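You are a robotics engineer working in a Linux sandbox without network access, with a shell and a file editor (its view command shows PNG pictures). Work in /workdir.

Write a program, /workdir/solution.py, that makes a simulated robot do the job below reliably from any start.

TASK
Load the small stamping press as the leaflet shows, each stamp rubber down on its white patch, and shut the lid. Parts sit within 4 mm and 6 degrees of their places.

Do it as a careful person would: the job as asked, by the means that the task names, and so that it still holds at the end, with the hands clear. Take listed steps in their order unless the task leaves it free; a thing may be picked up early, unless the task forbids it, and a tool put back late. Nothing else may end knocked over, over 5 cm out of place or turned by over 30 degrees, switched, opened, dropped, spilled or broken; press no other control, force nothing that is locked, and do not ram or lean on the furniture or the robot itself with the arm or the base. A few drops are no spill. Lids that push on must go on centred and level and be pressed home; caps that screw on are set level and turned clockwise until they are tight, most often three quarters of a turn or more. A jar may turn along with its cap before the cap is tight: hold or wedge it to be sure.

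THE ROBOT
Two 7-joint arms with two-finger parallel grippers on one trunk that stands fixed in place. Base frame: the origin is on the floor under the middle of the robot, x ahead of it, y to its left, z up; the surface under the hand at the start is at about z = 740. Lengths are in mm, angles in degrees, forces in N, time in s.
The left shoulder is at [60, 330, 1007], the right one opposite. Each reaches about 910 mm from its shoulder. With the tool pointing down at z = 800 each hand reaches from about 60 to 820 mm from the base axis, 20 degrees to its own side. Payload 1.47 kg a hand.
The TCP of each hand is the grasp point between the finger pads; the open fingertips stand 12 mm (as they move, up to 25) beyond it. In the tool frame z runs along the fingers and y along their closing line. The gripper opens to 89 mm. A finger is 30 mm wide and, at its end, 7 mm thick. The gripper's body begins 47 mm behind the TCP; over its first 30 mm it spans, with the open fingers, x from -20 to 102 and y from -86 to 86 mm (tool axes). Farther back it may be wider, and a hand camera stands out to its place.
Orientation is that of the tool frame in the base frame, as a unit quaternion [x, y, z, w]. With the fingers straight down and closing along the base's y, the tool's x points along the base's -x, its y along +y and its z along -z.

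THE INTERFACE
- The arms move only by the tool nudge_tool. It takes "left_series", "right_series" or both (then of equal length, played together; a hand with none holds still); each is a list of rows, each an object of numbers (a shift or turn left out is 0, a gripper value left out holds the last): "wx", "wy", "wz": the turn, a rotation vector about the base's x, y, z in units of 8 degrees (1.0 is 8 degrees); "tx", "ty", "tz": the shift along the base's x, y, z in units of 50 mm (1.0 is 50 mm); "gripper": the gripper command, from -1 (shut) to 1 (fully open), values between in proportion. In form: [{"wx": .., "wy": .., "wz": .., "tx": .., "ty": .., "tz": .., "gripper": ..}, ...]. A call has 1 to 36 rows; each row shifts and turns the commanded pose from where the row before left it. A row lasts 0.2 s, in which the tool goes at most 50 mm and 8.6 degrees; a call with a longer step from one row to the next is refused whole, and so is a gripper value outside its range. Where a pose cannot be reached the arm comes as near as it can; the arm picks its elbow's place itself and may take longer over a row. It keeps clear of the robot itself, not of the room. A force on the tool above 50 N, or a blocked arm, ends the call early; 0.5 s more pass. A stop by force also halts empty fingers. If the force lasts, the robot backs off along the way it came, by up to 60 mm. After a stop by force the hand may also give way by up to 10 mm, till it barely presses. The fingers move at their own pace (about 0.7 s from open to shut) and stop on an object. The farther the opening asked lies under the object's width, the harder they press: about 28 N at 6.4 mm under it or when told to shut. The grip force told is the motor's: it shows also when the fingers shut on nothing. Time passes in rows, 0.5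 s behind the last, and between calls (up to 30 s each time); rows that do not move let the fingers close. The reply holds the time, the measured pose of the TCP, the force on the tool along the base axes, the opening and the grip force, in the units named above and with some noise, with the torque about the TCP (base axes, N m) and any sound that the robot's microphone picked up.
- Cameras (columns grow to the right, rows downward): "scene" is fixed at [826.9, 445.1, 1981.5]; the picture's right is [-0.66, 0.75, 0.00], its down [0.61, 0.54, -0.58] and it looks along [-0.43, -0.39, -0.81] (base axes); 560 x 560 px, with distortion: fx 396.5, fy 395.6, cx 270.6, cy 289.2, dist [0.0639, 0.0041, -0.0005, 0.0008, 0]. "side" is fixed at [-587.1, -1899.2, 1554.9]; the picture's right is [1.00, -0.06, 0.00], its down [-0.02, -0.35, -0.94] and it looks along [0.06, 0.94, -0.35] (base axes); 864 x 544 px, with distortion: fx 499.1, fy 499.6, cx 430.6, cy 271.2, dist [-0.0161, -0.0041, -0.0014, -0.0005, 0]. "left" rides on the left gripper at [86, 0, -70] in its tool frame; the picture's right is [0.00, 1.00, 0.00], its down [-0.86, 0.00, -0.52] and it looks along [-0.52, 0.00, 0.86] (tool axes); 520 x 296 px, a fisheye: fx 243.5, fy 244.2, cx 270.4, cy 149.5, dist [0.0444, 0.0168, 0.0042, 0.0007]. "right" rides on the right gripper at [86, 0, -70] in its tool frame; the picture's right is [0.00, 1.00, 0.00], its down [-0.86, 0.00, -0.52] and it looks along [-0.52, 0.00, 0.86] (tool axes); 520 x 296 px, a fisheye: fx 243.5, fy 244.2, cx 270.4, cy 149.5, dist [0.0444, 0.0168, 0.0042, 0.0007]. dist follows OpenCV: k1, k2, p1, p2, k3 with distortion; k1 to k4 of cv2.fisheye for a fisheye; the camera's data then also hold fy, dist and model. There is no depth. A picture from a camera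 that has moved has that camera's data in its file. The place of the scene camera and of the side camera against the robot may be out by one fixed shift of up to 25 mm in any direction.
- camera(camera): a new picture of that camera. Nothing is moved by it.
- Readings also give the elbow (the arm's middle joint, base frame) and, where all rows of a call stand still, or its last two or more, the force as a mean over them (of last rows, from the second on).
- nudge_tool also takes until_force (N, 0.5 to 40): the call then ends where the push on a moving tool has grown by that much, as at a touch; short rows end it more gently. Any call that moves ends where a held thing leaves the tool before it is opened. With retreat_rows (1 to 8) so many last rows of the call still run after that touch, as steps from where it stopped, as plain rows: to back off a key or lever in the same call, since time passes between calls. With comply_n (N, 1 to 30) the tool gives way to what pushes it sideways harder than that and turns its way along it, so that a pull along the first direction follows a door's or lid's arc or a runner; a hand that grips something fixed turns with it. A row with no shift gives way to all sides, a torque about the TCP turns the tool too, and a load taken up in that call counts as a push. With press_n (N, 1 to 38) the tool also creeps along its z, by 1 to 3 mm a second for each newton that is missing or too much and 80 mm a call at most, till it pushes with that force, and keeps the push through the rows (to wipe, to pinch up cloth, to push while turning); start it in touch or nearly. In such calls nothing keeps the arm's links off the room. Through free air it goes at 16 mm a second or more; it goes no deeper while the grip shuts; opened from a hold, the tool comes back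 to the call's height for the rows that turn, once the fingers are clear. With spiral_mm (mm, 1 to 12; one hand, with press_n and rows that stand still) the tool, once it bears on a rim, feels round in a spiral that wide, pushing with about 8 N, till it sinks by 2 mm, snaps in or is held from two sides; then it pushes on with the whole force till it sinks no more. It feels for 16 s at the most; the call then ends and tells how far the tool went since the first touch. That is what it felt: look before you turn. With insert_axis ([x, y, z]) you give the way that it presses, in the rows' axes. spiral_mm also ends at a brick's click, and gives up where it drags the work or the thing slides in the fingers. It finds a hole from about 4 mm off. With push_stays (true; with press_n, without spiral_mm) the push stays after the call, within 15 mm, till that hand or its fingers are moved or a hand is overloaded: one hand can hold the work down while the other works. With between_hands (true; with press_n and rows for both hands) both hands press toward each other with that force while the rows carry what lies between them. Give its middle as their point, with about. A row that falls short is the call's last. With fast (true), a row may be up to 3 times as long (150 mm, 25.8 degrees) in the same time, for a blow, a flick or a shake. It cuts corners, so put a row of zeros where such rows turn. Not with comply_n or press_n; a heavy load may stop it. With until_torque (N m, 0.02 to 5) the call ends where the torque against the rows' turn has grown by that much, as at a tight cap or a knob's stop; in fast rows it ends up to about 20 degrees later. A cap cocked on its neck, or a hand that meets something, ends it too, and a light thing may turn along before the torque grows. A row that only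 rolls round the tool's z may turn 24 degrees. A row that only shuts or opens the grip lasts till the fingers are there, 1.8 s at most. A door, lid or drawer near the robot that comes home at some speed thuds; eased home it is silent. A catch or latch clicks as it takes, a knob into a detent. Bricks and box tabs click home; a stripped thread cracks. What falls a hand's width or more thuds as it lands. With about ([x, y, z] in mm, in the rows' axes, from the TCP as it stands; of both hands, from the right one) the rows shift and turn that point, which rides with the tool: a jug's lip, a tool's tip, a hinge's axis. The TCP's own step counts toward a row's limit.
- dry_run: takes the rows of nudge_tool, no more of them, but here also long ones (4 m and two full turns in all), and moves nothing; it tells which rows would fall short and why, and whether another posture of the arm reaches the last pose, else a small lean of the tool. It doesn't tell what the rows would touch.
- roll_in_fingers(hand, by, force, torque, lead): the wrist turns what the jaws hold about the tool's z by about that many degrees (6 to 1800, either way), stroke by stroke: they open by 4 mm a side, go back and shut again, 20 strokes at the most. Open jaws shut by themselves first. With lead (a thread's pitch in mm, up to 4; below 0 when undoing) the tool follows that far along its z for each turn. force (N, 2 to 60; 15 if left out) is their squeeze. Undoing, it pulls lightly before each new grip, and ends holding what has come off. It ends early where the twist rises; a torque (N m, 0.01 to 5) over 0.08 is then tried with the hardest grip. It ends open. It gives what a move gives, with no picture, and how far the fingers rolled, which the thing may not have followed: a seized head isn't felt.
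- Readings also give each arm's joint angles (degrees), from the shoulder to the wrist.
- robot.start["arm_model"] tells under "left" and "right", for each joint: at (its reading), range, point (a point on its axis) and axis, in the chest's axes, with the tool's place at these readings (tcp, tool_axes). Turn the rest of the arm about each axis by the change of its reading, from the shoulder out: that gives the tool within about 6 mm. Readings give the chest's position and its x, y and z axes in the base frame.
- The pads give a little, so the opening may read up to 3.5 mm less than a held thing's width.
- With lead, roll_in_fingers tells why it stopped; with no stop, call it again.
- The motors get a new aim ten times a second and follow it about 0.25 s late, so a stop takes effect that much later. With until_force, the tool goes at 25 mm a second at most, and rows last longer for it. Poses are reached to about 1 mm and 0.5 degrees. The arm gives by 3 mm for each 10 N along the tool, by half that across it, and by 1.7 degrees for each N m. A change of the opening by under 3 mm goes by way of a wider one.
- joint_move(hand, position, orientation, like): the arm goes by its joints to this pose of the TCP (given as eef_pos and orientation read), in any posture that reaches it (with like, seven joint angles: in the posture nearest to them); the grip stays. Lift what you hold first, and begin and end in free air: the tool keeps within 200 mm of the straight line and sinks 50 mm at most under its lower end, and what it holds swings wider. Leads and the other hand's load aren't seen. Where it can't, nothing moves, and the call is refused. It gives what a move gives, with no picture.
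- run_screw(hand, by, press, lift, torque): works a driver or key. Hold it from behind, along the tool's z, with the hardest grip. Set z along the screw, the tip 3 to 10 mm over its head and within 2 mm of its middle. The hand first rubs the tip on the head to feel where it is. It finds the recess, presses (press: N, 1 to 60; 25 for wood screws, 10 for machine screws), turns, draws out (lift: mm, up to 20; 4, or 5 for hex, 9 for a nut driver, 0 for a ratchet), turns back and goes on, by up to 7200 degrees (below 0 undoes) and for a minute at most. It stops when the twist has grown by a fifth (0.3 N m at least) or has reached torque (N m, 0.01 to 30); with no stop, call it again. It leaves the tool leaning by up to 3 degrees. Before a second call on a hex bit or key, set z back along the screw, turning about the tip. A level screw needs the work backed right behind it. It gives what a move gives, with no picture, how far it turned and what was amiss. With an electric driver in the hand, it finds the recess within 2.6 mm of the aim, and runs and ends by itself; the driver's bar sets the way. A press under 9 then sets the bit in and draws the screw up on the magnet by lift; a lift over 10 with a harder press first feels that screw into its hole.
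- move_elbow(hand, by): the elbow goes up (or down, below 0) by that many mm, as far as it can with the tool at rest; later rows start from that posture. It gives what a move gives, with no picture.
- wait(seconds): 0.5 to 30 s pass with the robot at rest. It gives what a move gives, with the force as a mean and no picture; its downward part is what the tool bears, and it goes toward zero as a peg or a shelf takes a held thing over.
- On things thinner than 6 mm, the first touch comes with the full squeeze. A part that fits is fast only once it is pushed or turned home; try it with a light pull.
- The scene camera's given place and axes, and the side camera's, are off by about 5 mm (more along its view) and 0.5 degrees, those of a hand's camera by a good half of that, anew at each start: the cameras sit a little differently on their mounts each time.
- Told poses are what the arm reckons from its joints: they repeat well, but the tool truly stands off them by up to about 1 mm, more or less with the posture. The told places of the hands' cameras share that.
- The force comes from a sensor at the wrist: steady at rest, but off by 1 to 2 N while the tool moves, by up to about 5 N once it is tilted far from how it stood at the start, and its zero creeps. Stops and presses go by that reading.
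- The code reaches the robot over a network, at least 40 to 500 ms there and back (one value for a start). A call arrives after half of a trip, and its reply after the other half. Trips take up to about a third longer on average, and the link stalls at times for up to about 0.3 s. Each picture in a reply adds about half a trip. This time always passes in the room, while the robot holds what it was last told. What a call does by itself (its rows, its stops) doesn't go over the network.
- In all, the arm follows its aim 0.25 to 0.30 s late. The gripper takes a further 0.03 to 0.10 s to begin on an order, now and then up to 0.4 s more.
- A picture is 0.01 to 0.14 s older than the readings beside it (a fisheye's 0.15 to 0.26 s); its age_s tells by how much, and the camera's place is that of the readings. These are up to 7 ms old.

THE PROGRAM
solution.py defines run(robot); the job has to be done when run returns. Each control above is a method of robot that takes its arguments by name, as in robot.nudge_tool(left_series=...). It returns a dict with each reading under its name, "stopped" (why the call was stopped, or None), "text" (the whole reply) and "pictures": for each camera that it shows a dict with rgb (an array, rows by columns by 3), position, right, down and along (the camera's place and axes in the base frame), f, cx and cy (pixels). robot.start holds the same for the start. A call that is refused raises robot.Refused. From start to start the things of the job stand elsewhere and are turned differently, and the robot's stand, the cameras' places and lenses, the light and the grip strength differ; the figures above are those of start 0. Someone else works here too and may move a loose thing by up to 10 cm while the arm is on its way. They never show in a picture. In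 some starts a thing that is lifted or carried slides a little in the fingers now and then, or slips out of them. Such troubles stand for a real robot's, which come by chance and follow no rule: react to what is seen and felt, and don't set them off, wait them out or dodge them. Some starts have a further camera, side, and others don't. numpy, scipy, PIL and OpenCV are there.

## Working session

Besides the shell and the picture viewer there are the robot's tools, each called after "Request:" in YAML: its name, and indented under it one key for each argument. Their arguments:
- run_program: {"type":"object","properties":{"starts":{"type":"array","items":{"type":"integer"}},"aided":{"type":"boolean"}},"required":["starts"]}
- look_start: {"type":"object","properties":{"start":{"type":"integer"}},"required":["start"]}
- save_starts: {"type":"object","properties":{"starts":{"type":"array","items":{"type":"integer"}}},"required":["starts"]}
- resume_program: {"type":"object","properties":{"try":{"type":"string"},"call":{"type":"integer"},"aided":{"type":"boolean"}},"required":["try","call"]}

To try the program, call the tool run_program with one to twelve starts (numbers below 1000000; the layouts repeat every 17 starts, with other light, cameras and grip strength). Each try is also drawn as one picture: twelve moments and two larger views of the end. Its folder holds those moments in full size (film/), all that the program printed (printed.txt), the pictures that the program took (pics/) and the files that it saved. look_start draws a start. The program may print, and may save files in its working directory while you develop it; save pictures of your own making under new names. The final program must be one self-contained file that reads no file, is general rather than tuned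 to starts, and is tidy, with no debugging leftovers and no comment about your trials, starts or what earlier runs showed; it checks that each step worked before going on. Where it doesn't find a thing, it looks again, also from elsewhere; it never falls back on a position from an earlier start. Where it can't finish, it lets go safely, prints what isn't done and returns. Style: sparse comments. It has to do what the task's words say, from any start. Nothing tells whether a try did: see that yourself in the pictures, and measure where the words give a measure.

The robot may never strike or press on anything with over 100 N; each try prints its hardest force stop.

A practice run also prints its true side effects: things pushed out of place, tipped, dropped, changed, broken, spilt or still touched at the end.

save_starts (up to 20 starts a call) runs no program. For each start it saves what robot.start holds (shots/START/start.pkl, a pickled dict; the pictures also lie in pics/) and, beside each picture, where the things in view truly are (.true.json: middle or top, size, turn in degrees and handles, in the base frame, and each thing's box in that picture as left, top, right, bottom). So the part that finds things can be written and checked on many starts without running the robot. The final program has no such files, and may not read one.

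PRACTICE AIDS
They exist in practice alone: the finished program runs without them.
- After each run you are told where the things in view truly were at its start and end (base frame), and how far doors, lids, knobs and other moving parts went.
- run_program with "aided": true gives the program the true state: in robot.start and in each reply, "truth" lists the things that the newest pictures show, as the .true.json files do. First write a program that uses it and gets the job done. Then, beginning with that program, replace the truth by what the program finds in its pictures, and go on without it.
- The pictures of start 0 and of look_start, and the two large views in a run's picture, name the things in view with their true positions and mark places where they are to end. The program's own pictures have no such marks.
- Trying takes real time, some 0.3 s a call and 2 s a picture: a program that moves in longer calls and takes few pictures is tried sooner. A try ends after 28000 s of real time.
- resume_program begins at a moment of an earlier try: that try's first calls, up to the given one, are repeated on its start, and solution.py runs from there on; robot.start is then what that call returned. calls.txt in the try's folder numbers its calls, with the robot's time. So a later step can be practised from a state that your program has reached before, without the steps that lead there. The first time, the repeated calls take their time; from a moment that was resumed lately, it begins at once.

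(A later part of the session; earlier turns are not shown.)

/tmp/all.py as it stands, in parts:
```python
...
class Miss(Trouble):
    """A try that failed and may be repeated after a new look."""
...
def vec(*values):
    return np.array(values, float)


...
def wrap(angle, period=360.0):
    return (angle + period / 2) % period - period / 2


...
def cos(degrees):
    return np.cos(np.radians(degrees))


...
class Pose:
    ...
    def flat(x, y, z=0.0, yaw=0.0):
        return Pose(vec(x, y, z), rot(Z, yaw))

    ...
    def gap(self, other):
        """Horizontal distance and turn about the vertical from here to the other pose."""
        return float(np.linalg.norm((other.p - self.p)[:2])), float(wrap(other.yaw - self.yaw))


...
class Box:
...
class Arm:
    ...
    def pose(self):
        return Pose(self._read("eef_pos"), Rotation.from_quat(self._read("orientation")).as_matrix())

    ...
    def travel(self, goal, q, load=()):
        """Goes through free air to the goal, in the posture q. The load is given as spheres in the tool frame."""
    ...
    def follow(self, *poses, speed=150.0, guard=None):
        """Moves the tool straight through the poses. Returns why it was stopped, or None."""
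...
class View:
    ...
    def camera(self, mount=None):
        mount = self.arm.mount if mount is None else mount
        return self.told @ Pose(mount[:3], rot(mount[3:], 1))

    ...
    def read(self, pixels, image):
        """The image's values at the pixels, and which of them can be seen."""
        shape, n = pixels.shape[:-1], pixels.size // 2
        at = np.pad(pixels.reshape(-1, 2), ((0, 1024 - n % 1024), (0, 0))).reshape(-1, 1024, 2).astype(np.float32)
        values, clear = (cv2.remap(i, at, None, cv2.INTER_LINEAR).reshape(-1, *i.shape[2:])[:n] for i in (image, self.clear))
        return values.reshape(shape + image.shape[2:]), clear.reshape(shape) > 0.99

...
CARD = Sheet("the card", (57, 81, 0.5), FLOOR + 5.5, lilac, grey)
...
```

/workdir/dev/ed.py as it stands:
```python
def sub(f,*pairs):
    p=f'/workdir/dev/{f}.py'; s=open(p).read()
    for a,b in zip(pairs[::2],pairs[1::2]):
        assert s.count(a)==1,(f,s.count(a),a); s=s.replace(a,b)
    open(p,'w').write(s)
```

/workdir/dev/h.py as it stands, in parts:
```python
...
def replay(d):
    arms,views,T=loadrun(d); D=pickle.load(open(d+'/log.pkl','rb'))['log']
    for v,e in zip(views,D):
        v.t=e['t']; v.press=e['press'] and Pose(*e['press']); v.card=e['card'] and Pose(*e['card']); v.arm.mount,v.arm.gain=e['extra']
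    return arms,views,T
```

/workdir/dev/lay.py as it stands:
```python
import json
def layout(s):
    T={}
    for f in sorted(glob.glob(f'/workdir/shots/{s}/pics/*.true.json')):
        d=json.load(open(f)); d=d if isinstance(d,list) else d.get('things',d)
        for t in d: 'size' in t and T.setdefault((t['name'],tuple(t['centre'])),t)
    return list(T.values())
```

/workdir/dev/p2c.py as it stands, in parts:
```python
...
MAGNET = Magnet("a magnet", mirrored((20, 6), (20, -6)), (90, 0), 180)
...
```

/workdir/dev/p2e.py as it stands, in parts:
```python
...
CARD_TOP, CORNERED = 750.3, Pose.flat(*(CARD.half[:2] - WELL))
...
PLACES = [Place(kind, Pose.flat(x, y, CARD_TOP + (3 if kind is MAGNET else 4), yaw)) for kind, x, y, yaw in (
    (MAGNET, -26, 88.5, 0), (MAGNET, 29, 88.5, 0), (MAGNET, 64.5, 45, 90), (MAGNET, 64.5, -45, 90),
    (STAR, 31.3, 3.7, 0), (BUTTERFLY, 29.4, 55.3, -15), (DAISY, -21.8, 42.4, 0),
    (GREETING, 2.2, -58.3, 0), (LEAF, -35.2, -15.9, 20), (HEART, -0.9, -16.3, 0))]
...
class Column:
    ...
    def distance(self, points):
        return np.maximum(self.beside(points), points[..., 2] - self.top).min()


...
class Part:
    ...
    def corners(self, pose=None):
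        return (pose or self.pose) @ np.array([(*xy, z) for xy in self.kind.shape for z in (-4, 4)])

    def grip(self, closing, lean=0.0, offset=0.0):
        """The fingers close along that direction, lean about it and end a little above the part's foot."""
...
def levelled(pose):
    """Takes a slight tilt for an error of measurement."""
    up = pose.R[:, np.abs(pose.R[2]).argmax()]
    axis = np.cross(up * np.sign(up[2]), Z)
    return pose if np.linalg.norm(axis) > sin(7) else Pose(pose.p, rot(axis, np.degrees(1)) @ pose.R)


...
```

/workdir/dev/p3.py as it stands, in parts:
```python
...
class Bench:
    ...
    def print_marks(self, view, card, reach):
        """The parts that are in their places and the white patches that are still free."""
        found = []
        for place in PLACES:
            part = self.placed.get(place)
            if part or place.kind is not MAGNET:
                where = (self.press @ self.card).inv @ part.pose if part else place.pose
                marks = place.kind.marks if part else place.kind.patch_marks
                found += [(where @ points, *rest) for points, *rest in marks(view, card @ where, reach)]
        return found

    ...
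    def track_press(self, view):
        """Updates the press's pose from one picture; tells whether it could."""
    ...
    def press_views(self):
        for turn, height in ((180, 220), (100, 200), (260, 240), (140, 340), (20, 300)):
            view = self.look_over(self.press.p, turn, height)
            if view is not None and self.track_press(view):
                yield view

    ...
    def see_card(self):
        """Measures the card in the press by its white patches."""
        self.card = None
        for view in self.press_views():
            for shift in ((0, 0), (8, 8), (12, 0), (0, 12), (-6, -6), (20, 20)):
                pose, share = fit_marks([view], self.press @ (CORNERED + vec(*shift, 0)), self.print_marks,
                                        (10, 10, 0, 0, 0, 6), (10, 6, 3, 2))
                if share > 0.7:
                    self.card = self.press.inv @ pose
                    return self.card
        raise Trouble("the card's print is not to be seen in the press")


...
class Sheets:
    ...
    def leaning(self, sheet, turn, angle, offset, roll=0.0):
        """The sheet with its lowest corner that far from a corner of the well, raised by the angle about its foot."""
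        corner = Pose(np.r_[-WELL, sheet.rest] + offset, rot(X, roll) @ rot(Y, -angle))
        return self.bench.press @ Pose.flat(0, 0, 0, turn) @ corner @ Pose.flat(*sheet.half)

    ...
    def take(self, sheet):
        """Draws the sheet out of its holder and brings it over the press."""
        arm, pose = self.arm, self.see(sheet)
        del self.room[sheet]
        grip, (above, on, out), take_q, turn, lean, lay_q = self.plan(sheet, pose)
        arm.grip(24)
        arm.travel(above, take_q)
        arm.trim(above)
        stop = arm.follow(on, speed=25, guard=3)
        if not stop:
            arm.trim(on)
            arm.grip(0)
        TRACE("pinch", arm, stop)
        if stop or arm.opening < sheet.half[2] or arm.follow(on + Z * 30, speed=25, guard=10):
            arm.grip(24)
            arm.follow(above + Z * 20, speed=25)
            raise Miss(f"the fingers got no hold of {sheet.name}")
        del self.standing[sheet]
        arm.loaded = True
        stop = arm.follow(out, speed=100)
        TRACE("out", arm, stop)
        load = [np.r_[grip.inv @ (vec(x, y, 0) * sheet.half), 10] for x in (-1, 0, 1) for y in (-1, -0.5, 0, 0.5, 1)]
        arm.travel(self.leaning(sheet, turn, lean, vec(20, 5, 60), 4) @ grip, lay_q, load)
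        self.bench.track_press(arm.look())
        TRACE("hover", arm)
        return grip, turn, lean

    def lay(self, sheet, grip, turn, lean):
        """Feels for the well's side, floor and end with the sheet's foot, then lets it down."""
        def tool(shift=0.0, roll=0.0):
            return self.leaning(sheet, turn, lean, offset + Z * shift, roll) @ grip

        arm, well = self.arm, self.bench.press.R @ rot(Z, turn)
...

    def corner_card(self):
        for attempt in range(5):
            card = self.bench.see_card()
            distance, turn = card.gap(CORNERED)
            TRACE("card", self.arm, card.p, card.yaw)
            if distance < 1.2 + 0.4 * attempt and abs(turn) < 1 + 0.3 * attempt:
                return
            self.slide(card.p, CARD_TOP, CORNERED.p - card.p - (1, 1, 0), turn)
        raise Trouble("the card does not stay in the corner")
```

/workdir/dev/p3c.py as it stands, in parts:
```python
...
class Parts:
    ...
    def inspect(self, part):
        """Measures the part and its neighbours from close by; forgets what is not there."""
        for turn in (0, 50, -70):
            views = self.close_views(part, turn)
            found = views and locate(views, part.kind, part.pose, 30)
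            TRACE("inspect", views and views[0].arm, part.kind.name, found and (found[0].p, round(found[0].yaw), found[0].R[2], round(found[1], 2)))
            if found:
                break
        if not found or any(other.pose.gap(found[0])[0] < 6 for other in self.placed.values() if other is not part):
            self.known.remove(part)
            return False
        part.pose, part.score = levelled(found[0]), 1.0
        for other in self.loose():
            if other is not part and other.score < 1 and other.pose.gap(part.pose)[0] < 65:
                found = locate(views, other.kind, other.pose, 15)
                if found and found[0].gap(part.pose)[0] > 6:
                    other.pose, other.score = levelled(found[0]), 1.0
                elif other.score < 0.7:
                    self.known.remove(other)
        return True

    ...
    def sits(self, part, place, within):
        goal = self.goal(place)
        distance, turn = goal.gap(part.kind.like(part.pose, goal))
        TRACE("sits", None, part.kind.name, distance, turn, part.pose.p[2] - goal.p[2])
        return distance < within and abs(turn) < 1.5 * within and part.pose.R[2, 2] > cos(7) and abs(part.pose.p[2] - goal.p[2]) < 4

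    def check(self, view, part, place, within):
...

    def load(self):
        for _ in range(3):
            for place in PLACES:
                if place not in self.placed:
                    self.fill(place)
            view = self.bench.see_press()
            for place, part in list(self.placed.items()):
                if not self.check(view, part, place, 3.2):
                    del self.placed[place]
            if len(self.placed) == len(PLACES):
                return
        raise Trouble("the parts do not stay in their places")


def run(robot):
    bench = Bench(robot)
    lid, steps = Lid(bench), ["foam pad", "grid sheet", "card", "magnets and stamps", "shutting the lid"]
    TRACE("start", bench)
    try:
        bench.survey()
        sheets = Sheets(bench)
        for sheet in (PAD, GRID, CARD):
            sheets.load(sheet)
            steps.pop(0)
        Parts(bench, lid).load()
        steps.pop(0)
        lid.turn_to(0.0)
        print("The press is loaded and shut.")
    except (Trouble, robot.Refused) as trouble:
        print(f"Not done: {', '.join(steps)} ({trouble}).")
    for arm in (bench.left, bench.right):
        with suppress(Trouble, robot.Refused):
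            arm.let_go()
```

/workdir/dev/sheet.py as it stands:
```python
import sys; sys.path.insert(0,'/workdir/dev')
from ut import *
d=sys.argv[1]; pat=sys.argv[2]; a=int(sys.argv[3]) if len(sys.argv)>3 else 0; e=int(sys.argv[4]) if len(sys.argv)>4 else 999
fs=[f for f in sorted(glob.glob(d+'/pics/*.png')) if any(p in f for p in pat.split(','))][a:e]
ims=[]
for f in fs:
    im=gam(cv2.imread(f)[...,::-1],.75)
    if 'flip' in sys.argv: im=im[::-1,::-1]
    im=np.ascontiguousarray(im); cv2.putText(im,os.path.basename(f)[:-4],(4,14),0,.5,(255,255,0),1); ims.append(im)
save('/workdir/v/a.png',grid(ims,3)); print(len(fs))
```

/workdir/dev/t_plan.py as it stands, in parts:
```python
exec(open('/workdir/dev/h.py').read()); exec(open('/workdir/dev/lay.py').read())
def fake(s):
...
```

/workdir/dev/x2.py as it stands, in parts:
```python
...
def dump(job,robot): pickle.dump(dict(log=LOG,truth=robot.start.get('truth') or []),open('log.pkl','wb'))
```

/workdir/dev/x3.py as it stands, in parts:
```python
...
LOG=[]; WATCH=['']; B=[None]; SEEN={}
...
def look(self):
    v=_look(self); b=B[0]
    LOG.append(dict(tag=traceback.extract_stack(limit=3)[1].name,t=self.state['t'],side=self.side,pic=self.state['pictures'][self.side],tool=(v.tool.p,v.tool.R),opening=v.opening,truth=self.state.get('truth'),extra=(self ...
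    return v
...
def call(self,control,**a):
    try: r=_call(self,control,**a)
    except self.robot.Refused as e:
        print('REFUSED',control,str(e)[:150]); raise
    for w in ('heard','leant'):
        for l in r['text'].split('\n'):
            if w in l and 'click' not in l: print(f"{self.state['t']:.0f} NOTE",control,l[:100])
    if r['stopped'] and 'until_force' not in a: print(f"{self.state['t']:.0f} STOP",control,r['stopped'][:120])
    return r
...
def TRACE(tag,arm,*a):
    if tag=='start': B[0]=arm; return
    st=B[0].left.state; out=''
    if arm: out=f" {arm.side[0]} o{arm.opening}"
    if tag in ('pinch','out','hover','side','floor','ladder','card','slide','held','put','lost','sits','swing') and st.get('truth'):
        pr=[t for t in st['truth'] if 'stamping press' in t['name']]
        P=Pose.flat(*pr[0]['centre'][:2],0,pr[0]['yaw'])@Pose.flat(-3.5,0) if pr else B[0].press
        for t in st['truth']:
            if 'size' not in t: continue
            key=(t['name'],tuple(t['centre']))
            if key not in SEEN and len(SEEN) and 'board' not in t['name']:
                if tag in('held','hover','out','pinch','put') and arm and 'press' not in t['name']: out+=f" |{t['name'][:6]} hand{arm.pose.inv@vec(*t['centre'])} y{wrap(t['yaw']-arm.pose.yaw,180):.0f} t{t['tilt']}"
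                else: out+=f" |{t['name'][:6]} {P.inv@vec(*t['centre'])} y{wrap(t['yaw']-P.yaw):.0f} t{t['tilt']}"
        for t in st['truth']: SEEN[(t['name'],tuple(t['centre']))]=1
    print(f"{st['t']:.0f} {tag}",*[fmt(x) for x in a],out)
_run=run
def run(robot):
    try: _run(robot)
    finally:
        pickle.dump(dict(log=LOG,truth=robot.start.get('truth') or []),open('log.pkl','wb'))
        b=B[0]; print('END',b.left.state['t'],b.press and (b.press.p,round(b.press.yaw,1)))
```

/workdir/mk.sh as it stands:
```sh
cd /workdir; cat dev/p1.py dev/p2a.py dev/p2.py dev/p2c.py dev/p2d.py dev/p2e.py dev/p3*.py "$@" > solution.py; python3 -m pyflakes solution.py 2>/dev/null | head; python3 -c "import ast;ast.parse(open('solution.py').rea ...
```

```bash
cd /workdir && python3 - <<'E'
exec(open('dev/ed.py').read())
sub('p3','''        del self.standing[sheet]
        arm.loaded = True
        stop = arm.follow(out, speed=100)
        TRACE("out", arm, stop)
        load = [np.r_[grip.inv @ (vec(x, y, 0) * sheet.half), 10] for x in (-1, 0, 1) for y in (-1, -0.5, 0, 0.5, 1)]
        arm.travel(self.leaning(sheet, turn, lean, vec(20, 5, 60), 4) @ grip, lay_q, load)
        self.bench.track_press(arm.look())
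        TRACE("hover", arm)
        return grip, turn, lean
''','''        arm.loaded = True
        stop = arm.follow(out, speed=100)
        TRACE("out", arm, stop)
        if arm.opening > sheet.half[2]:
            load = [np.r_[grip.inv @ (vec(x, y, 0) * sheet.half), 10] for x in (-1, 0, 1) for y in (-1, -0.5, 0, 0.5, 1)]
            arm.travel(self.leaning(sheet, turn, lean, vec(20, 5, 60), 4) @ grip, lay_q, load)
            self.bench.track_press(arm.look())
            TRACE("hover", arm)
        if arm.opening <= sheet.half[2]:
            arm.loaded = False
            raise Miss(f"{sheet.name} slipped from the fingers")
        del self.standing[sheet]
        return grip, turn, lean
''',
'''    def corner_card(self):
        for attempt in range(5):''','''    def corner_card(self, within=1.2):
        for attempt in range(5):''',
'if distance < 1.2 + 0.4 * attempt and abs(turn) < 1 + 0.3 * attempt:','if distance < within + 0.3 * attempt and abs(turn) < 1 + 0.3 * attempt:',
'''        self.card = None
        for view in self.press_views():
''','''        self.card = None
        for view in self.press_views():
''')
sub('p3','''            if part or place.kind is not MAGNET:
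                where =''','''            if place.kind is not MAGNET:
                where =''',
'"""The parts that are in their places and the white patches that are still free."""','"""The stamps that are in their places and the white patches that are still free."""')
sub('p3c','''        part.pose, part.score = levelled(found[0]), 1.0
        for other''','''        part.blocked = part.blocked if part.pose.gap(found[0])[0] < 5 else ()
        part.pose, part.score = levelled(found[0]), 1.0
        for other''',
'''    def load(self):
        for _ in range(3):
            for place in PLACES:
''','''    def load(self, places):
        for _ in range(3):
            for place in places:
''','if len(self.placed) == len(PLACES):','if len(self.placed) == len(places):',
'''        Parts(bench, lid).load()
        steps.pop(0)
''','''        parts = Parts(bench, lid)
        parts.load(PLACES[:4])
        sheets.corner_card(2.2)
        steps.pop(0)
        parts.load(PLACES)
        steps.pop(0)
''','"card", "magnets and stamps",','"card", "magnets", "stamps",',
'''        TRACE("sits", None, part.kind.name, distance, turn, part.pose.p[2] - goal.p[2])
        return distance < within and abs(turn) < 1.5 * within and part.pose.R[2, 2] > cos(7) and abs(part.pose.p[2] - goal.p[2]) < 4
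''','''        card = self.bench.press @ self.bench.card
        overlap = -Box(card + Z * CARD_TOP, (*CARD.half[:2], 20)).distance(part.corners()).min() if part.kind is MAGNET else 0
        TRACE("sits", None, part.kind.name, distance, turn, part.pose.p[2] - goal.p[2], overlap)
        return (distance < within and abs(turn) < 1.5 * within and overlap < 0.4
                and not part.tilted and abs(part.pose.p[2] - goal.p[2]) < 3)
''')
s=open('dev/x3.py').read()
s=s.replace("LOG=[];","OUT=open('trace.txt','w')\ndef say(*a): print(*a,file=OUT,flush=True)\nLOG=[];").replace("print('REFUSED'","say('REFUSED'").replace("""print(f"{self.state['t']:.0f} NOTE\"""","""say(f"{self.state['t']:.0f} NOTE\"""").replace("""print(f"{self.state['t']:.0f} STOP\"""","""say(f"{self.state['t']:.0f} STOP\"""").replace("""    print(f"{st['t']:.0f} {tag}\"""","""    if tag in ('miss','lost','slid'): EV.append(f"{st['t']:.0f}{tag}")\n    say(f"{st['t']:.0f} {tag}\"""").replace(" and 'click' not in l","").replace("SEEN={}","SEEN={}; EV=[]")
s=s[:s.index("_run=run")]+'''_run=run
def judge(robot):
    T={}
    for e in LOG[-1:]+[dict(truth=robot.camera(camera='scene').get('truth'))]:
        T={}
        for t in e['truth'] or []: 'size' in t and T.setdefault((t['name'],tuple(t['centre'])),t)
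        lid=[t['now'] for t in e['truth'] or [] if 'now' in t]
    T=list(T.values()); pr=[t for t in T if 'stamping press' in t['name']]
    if not pr: return ''
    P=Pose.flat(*pr[0]['centre'][:2],0,B[0].press.yaw)@Pose.flat(-3.5,0); out=[]
    for n,goal,sym,tl in [('foam',Pose.flat(0,0,746),180,None),('grid',Pose.flat(0,0,749),180,0),('lilac',CORNERED+Z*750,360,0)]+[('teal' if pl.kind is MAGNET else pl.kind.name.split()[1],CORNERED@pl.pose@Pose.flat(0,0,0,180),pl.kind.symmetry,0 if pl.kind is MAGNET else 180) for pl in PLACES]:
        g=P@goal; c=[t for t in T if n in t['name']]
        if not c: out.append(n[:2]+'?'); continue
        t=min(c,key=lambda t:np.linalg.norm(g.p-t['centre'])); d=np.linalg.norm(g.p-t['centre']); a=wrap(t['yaw']-g.yaw,sym)
        out.append(f"{n[:2]}{d:.1f}"+(f"/y{a:.0f}" if abs(a)>2 else '')+(f"/t{t['tilt']}" if tl is not None and abs(t['tilt']-tl)>1 else ''))
    return ' '.join(out)+f' lid{lid}'
def run(robot):
    try: _run(robot)
    finally:
        pickle.dump(dict(log=LOG,truth=robot.start.get('truth') or []),open('log.pkl','wb'))
        b=B[0]; r=judge(robot) if robot.start.get('truth') and b.press else ''
        print(r,' '.join(EV[:12])); say('END',r)
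'''
open('dev/x3.py','w').write(s)
E
sh mk.sh dev/x3.py; timeout 500 python3 dev/t_plan.py 0 3 5 11
```

```text
 0 foam(0,50) grid(0,50) card(0,50) 
    magn:l0.0 magn:l0.0 magn:l0.0 magn:l1.2 star:l0.0 butt:l1.2 dais:l0.0 gree:l0.0 leaf:l1.0 hear:l0.0  lid ['l-1:4.6', 'r1:0.0'] 2s
 3 foam(0,50) grid(0,50) card(0,50) 
    magn:l0.0 magn:l0.0 magn:l0.0 magn:l0.0 star:l0.0 butt:l1.2 dais:l0.0 gree:l0.0 leaf:l1.0 hear:l0.0  lid ['r1:0.0'] 2s
 5 foam(0,50) grid(0,50) card(0,50) 
    magn:l4.5 magn:r2.5 magn-top1-top1:r1.2 magn:r0.0 star:l1.2 butt-relay1:r0.0 dais:l1.2 gree:l0.0 leaf:l1.0 hear:l0.0  lid ['r-1:0.0'] 3s
11 foam(0,50) grid(0,50) card(0,60) 
    magn:l2.5 magn:r0.0 magn:l0.0 magn:l0.0 star:l1.2 butt:l1.2 dais:l2.5 gree:l1.2 leaf:l2.5 hear:l1.2  lid ['l-1:0.0', 'r-1:0.2'] 4s
```

Request:
run_program:
  starts: [17,37]
  aided: true

```text
start 17: the program ran to its end; ended at 270 s after 165 calls; force stops 0; side effects: none; picture: runs/019_start17/film.png
truly, at the start (base frame, mm): small stamping press middle [484.0, 15.0, 749.0], turned 122.0 degrees; daisy rubber stamp middle [695.0, 362.0, 752.0], turned 90.0 degrees; butterfly rubber stamp middle [695.0, 298.0, 752.0], turned 90.0 degrees; star rubber stamp middle [697.0, 234.0, 752.0], turned 90.0 degrees; leaf rubber stamp middle [628.0, 370.0, 752.0], turned 90.0 degrees; heart rubber stamp middle [628.0, 322.0, 752.0], turned 90.0 degrees; greeting rubber stamp middle [628.0, 248.0, 752.0], turned 90.0 degrees; teal magnet middle [599.0, 461.0, 744.0], turned -16.0 degrees; teal magnet middle [710.0, 146.0, 744.0], turned -157.0 degrees; teal magnet middle [531.0, 409.0, 751.0], turned 55.0 degrees; teal magnet middle [775.0, 287.0, 744.0], turned -21.0 degrees; lilac card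 panel middle [618.0, -277.0, 803.0], turned -98.0 degrees; magnetic grid sheet middle [613.0, -316.0, 820.0], turned -98.0 degrees; thick foam pad middle [608.0, -356.0, 820.0], turned 82.0 degrees; small press lid middle [384.0, 176.0, 760.0], turned to 178.0 degrees (shut 0.0, open 178.0); sheet holder middle [613.0, -316.0, 756.0], turned -98.0 degrees
truly, at the end (base frame, mm): small stamping press middle [484.0, 15.0, 749.0], turned 122.0 degrees; daisy rubber stamp middle [695.0, 362.0, 752.0], turned 90.0 degrees; butterfly rubber stamp middle [695.0, 298.0, 752.0], turned 90.0 degrees; star rubber stamp middle [697.0, 234.0, 752.0], turned 90.0 degrees; leaf rubber stamp middle [628.0, 370.0, 752.0], turned 90.0 degrees; heart rubber stamp middle [628.0, 322.0, 752.0], turned 90.0 degrees; greeting rubber stamp middle [628.0, 248.0, 752.0], turned 90.0 degrees; teal magnet middle [599.0, 461.0, 744.0], turned -16.0 degrees; teal magnet middle [710.0, 146.0, 744.0], turned -157.0 degrees; teal magnet middle [531.0, 409.0, 751.0], turned 55.0 degrees; teal magnet middle [775.0, 287.0, 744.0], turned -21.0 degrees; lilac card panel middle [592.0, -162.0, 803.0], turned 138.0 degrees; magnetic grid sheet middle [486.0, 12.0, 749.0], turned 122.0 degrees; thick foam pad middle [486.0, 11.0, 746.0], turned 122.0 degrees; purple napkin middle [623.0, -535.0, 764.0], its own corners [[561.0, -467.0, 744.0], [557.0, -581.0, 744.0], [682.0, -576.0, 744.0], [646.0, -508.0, 788.0]], 30% lying open; small press lid middle [384.0, 176.0, 760.0], turned to 178.0 degrees (shut 0.0, open 178.0)
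truly, parts that move: small press lid turns from 0 (shut) to 178 (open) degrees: 178 at the start, 178 to 178 on the way, 178 at the end
Not done: card, magnets, stamps, shutting the lid (the card is not to be seen in its holder).
fo1.0 gr0.2 li194.2/y16/t91 te334.3/y81 te332.1/y81 te292.5/y-9 te204.5/y-9 st289.3/y4 bu385.3/y163 da448.4/y13 gr220.5/y148 le394.9/y-52 he324.9/y148 lid[178.0]

start 37: the program ran to its end; ended at 1014 s after 615 calls; force stops 0; side effects: none; picture: runs/019_start37/film.png
truly, at the start (base frame, mm): small stamping press middle [501.0, -25.0, 749.0], turned 129.0 degrees; daisy rubber stamp middle [695.0, 362.0, 752.0], turned 90.0 degrees; butterfly rubber stamp middle [695.0, 298.0, 752.0], turned 90.0 degrees; star rubber stamp middle [696.0, 234.0, 752.0], turned 90.0 degrees; leaf rubber stamp middle [628.0, 370.0, 752.0], turned 90.0 degrees; heart rubber stamp middle [627.0, 322.0, 752.0], turned 90.0 degrees; greeting rubber stamp middle [628.0, 248.0, 752.0], turned 90.0 degrees; teal magnet middle [472.0, 434.0, 744.0], turned 150.0 degrees; teal magnet middle [580.0, 421.0, 744.0], turned -23.0 degrees; teal magnet middle [698.0, 107.0, 744.0], turned -117.0 degrees; teal magnet middle [438.0, 375.0, 744.0], turned -105.0 degrees; lilac card panel middle [581.0, -286.0, 803.0], turned -93.0 degrees; magnetic grid sheet middle [579.0, -326.0, 820.0], turned -93.0 degrees; thick foam pad middle [577.0, -366.0, 820.0], turned 87.0 degrees; small press lid middle [382.0, 122.0, 760.0], turned to 178.0 degrees (shut 0.0, open 178.0); stamp board middle [610.0, 300.0, 744.0], turned -90.0 degrees
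truly, at the end (base frame, mm): small stamping press middle [501.0, -25.0, 749.0], turned 129.0 degrees; daisy rubber stamp middle [510.0, -74.0, 754.0], turned -50.0 degrees; butterfly rubber stamp middle [468.0, -43.0, 754.0], turned -65.0 degrees; star rubber stamp middle [504.0, -11.0, 754.0], turned -50.0 degrees; leaf rubber stamp middle [563.0, -48.0, 754.0], turned -30.0 degrees; heart rubber stamp middle [542.0, -20.0, 754.0], turned -50.0 degrees; greeting rubber stamp middle [571.0, 9.0, 754.0], turned -50.0 degrees; teal magnet middle [476.0, -106.0, 753.0], turned 129.0 degrees; teal magnet middle [453.0, -9.0, 753.0], turned 40.0 degrees; teal magnet middle [523.0, 48.0, 753.0], turned -140.0 degrees; teal magnet middle [441.0, -63.0, 753.0], turned -51.0 degrees; lilac card panel middle [528.0, -30.0, 750.0], turned 129.0 degrees; magnetic grid sheet middle [504.0, -28.0, 749.0], turned 129.0 degrees; thick foam pad middle [503.0, -29.0, 746.0], turned 129.0 degrees; small press lid middle [504.0, -29.0, 761.0], turned to -0.2 degrees (shut 0.0, open 178.0); sheet holder middle [579.0, -326.0, 756.0], turned -93.0 degrees
truly, parts that move: small press lid turns from 0 (shut) to 178 (open) degrees: 178 at the start, -0.2 to 178 on the way, -0.2 at the end
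The press is loaded and shut.
fo1.3 gr0.8 li0.6 te0.4 te0.8 te0.5 te0.3 st3.3 bu1.2 da0.8 gr1.7 le0.4 he0.9 lid[-0.2] 479miss
```

```bash
cd /workdir && cut -c1-200 runs/019_start17/trace.txt | tail -22; tail -40 runs/019_start17/calls.txt | tr '\n' ';'; python3 dev/sheet.py runs/019_start17 right 20 32
```

```text
115 pushed 0.41  r o4.1
115 pushed 0.41  r o4.1
115 pushed 0.41  r o4.1
118 floor None -1.2  r o4.1 |thick  [ -8.7  -0.6 802. ] y0 t50
135 ladder 17.9 None  r o50.5 |thick  [ -3.2   0.6 766. ] y0 t15
138 ladder None  r o50.0 |thick  [ -0.1  -0.1 746. ] y0 t0
146 track False 1.0 0.61 0.28  r o50.0
156 feel [0. 0.] -0.24  r o0.0
174 pinch None  r o1.6 |magnet hand[-0.5 -0.4 72.8] y-90 t90
177 out None  r o1.6 |magnet hand[ 0.1 -0.5 72.3] y-83 t89
184 track False 0.97 0.59 -0.27  r o1.6
184 hover  r o1.6 |lilac  hand[  -3.1 -104.8  250.7] y-74 t91 |magnet hand[-0.1  1.  71.8] y85 t50 |sheet  hand[ -17.8 -104.8  310.8] y-74 t0
196 side None 4.6  r o1.6 |magnet [ -8.3  -5.6 814. ] y-6 t50
198 pushed -0.24  r o1.6
198 pushed -0.24  r o1.6
198 pushed -0.24  r o1.6
200 floor None 0.83  r o1.6 |magnet [ -7.8  -1.2 805. ] y-1 t50
217 ladder 19.3 1.2  r o50.5 |magnet [ -2.3   0.1 764. ] y0 t12 |thick  [ -1.    0.4 746. ] y0 t0
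220 ladder None  r o50.5 |magnet [ -0.1  -0.1 749. ] y0 t0
228 track False 0.97 0.55 0.18  r o50.5
238 feel [0. 0.] -0.74  r o0.0
END fo1.0 gr0.2 li194.2/y16/t91 te334.3/y81 te332.1/y81 te292.5/y-9 te204.5/y-9 st289.3/y4 bu385.3/y163 da448.4/y13 gr220.5/y148 le394.9/y-52 he324.9/y148 lid[178.0]
126 228.0 s camera;127 229.4 s nudge_tool;128 230.5 s joint_move;129 232.8 s nudge_tool;130 236.6 s nudge_tool;131 237.7 s nudge_tool;132 240.1 s joint_move;133 241.2 s wait;134 241.3 s camera;135 242.7 s joint_move;136 243.8 s wait;137 243.9 s camera;138 245.1 s joint_move;139 246.2 s wait;140 246.3 s camera;141 248.4 s joint_move;142 249.6 s wait;143 249.7 s camera;144 251.0 s joint_move;145 252.1 s wait;146 252.2 s camera;147 253.4 s joint_move;148 254.5 s wait;149 254.6 s camera;150 256.8 s joint_move;151 257.9 s wait;152 258.0 s camera;153 259.3 s joint_move;154 260.4 s wait;155 260.5 s camera;156 262.2 s joint_move;157 263.3 s wait;158 263.4 s camera;159 265.4 s joint_move;160 266.6 s wait;161 266.7 s camera;162 268.9 s joint_move;163 270.0 s wait;164 270.1 s camera;165 270.4 s camera;10
```

View /workdir/v/a.png

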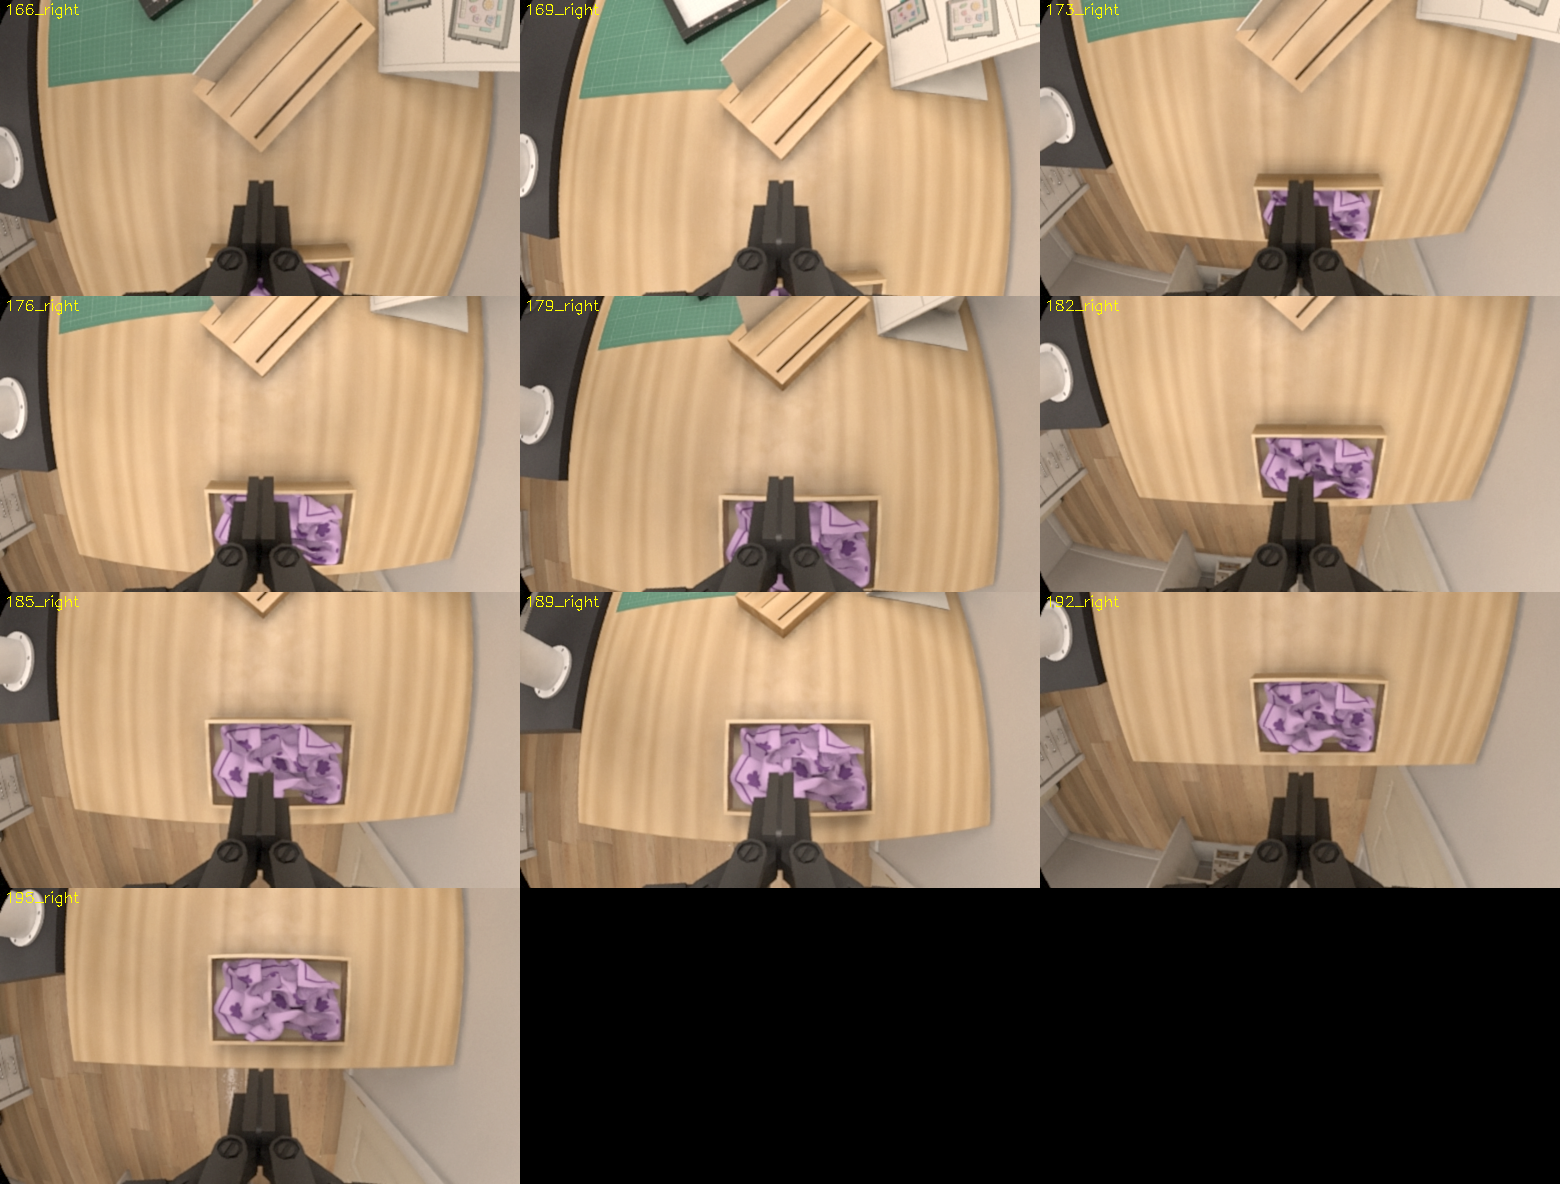

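```bash
cd /workdir; cut -c1-220 runs/019_start17/trace.txt | head -12; sed -n 92,108p runs/019_start17/calls.txt | tr '\n' ';'; ls runs/019_start17/film; cat > /tmp/a.py <<'E'
exec(open('/workdir/dev/h.py').read())
arms,views,T=replay('runs/019_start17')
for v in views:
    if v.t>70: print(round(v.t),v.tag,[(t['name'][:6],t['centre'],t['yaw']) for t in v.truth if 'holder' in t['name'] or 'lilac' in t['name']])
E
python3 /tmp/a.py | head -16
```

```text
93 pinch None  r o4.1
97 out None  r o4.1 |thick  hand[-0.7 -0.5 73.5] y78 t91
104 track False 0.97 0.76 -0.12  r o4.1
104 hover  r o4.1 |thick  hand[-0.6  1.  73.8] y86 t50
113 side None 4.3  r o4.1 |thick  [ -9.1  -5.1 814. ] y-6 t50
115 pushed 0.41  r o4.1
115 pushed 0.41  r o4.1
115 pushed 0.41  r o4.1
118 floor None -1.2  r o4.1 |thick  [ -8.7  -0.6 802. ] y0 t50
135 ladder 17.9 None  r o50.5 |thick  [ -3.2   0.6 766. ] y0 t15
138 ladder None  r o50.0 |thick  [ -0.1  -0.1 746. ] y0 t0
146 track False 1.0 0.61 0.28  r o50.0
92 162.3 s wait;93 162.4 s camera;94 163.7 s joint_move;95 164.8 s wait;96 164.9 s camera;97 167.0 s nudge_tool;98 170.3 s joint_move;99 173.0 s nudge_tool;100 174.3 s nudge_tool;101 176.3 s nudge_tool;102 177.4 s nudge_tool;103 178.4 s joint_move;104 182.4 s joint_move;105 183.4 s joint_move;106 184.5 s wait;107 184.6 s camera;108 186.0 s nudge_tool;00_0s.png
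01_21s.png
02_41s.png
03_60s.png
04_81s.png
05_98s.png
06_118s.png
07_145s.png
08_173s.png
09_209s.png
10_250s.png
11_270s.png
76 see [('lilac ', [618.0, -277.0, 803.0], -98.0), ('sheet ', [613.0, -316.0, 756.0], -98.0)]
78 see [('lilac ', [618.0, -277.0, 803.0], -98.0), ('sheet ', [613.0, -316.0, 756.0], -98.0)]
80 see [('lilac ', [618.0, -277.0, 803.0], -98.0), ('sheet ', [613.0, -316.0, 756.0], -98.0)]
104 take [('lilac ', [618.0, -277.0, 803.0], -98.0)]
146 look_over [('lilac ', [618.0, -277.0, 803.0], -98.0)]
160 see [('lilac ', [618.0, -277.0, 803.0], -98.0), ('sheet ', [613.0, -316.0, 756.0], -98.0)]
162 see [('lilac ', [618.0, -277.0, 803.0], -98.0), ('sheet ', [613.0, -316.0, 756.0], -98.0)]
165 see [('lilac ', [618.0, -277.0, 803.0], -98.0), ('sheet ', [613.0, -316.0, 756.0], -98.0)]
184 take [('lilac ', [592.0, -162.0, 803.0], 138.0), ('sheet ', [622.0, -189.0, 756.0], -42.0)]
228 look_over [('lilac ', [592.0, -162.0, 803.0], 138.0), ('sheet ', [622.0, -189.0, 756.0], -42.0)]
241 see [('lilac ', [592.0, -162.0, 803.0], 138.0), ('sheet ', [622.0, -189.0, 756.0], -42.0)]
244 see [('lilac ', [592.0, -162.0, 803.0], 138.0), ('sheet ', [622.0, -189.0, 756.0], -42.0)]
246 see [('lilac ', [592.0, -162.0, 803.0], 138.0), ('sheet ', [622.0, -189.0, 756.0], -42.0)]
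250 see [('lilac ', [592.0, -162.0, 803.0], 138.0), ('sheet ', [622.0, -189.0, 756.0], -42.0)]
252 see [('lilac ', [592.0, -162.0, 803.0], 138.0), ('sheet ', [622.0, -189.0, 756.0], -42.0)]
254 see [('lilac ', [592.0, -162.0, 803.0], 138.0), ('sheet ', [622.0, -189.0, 756.0], -42.0)]
```

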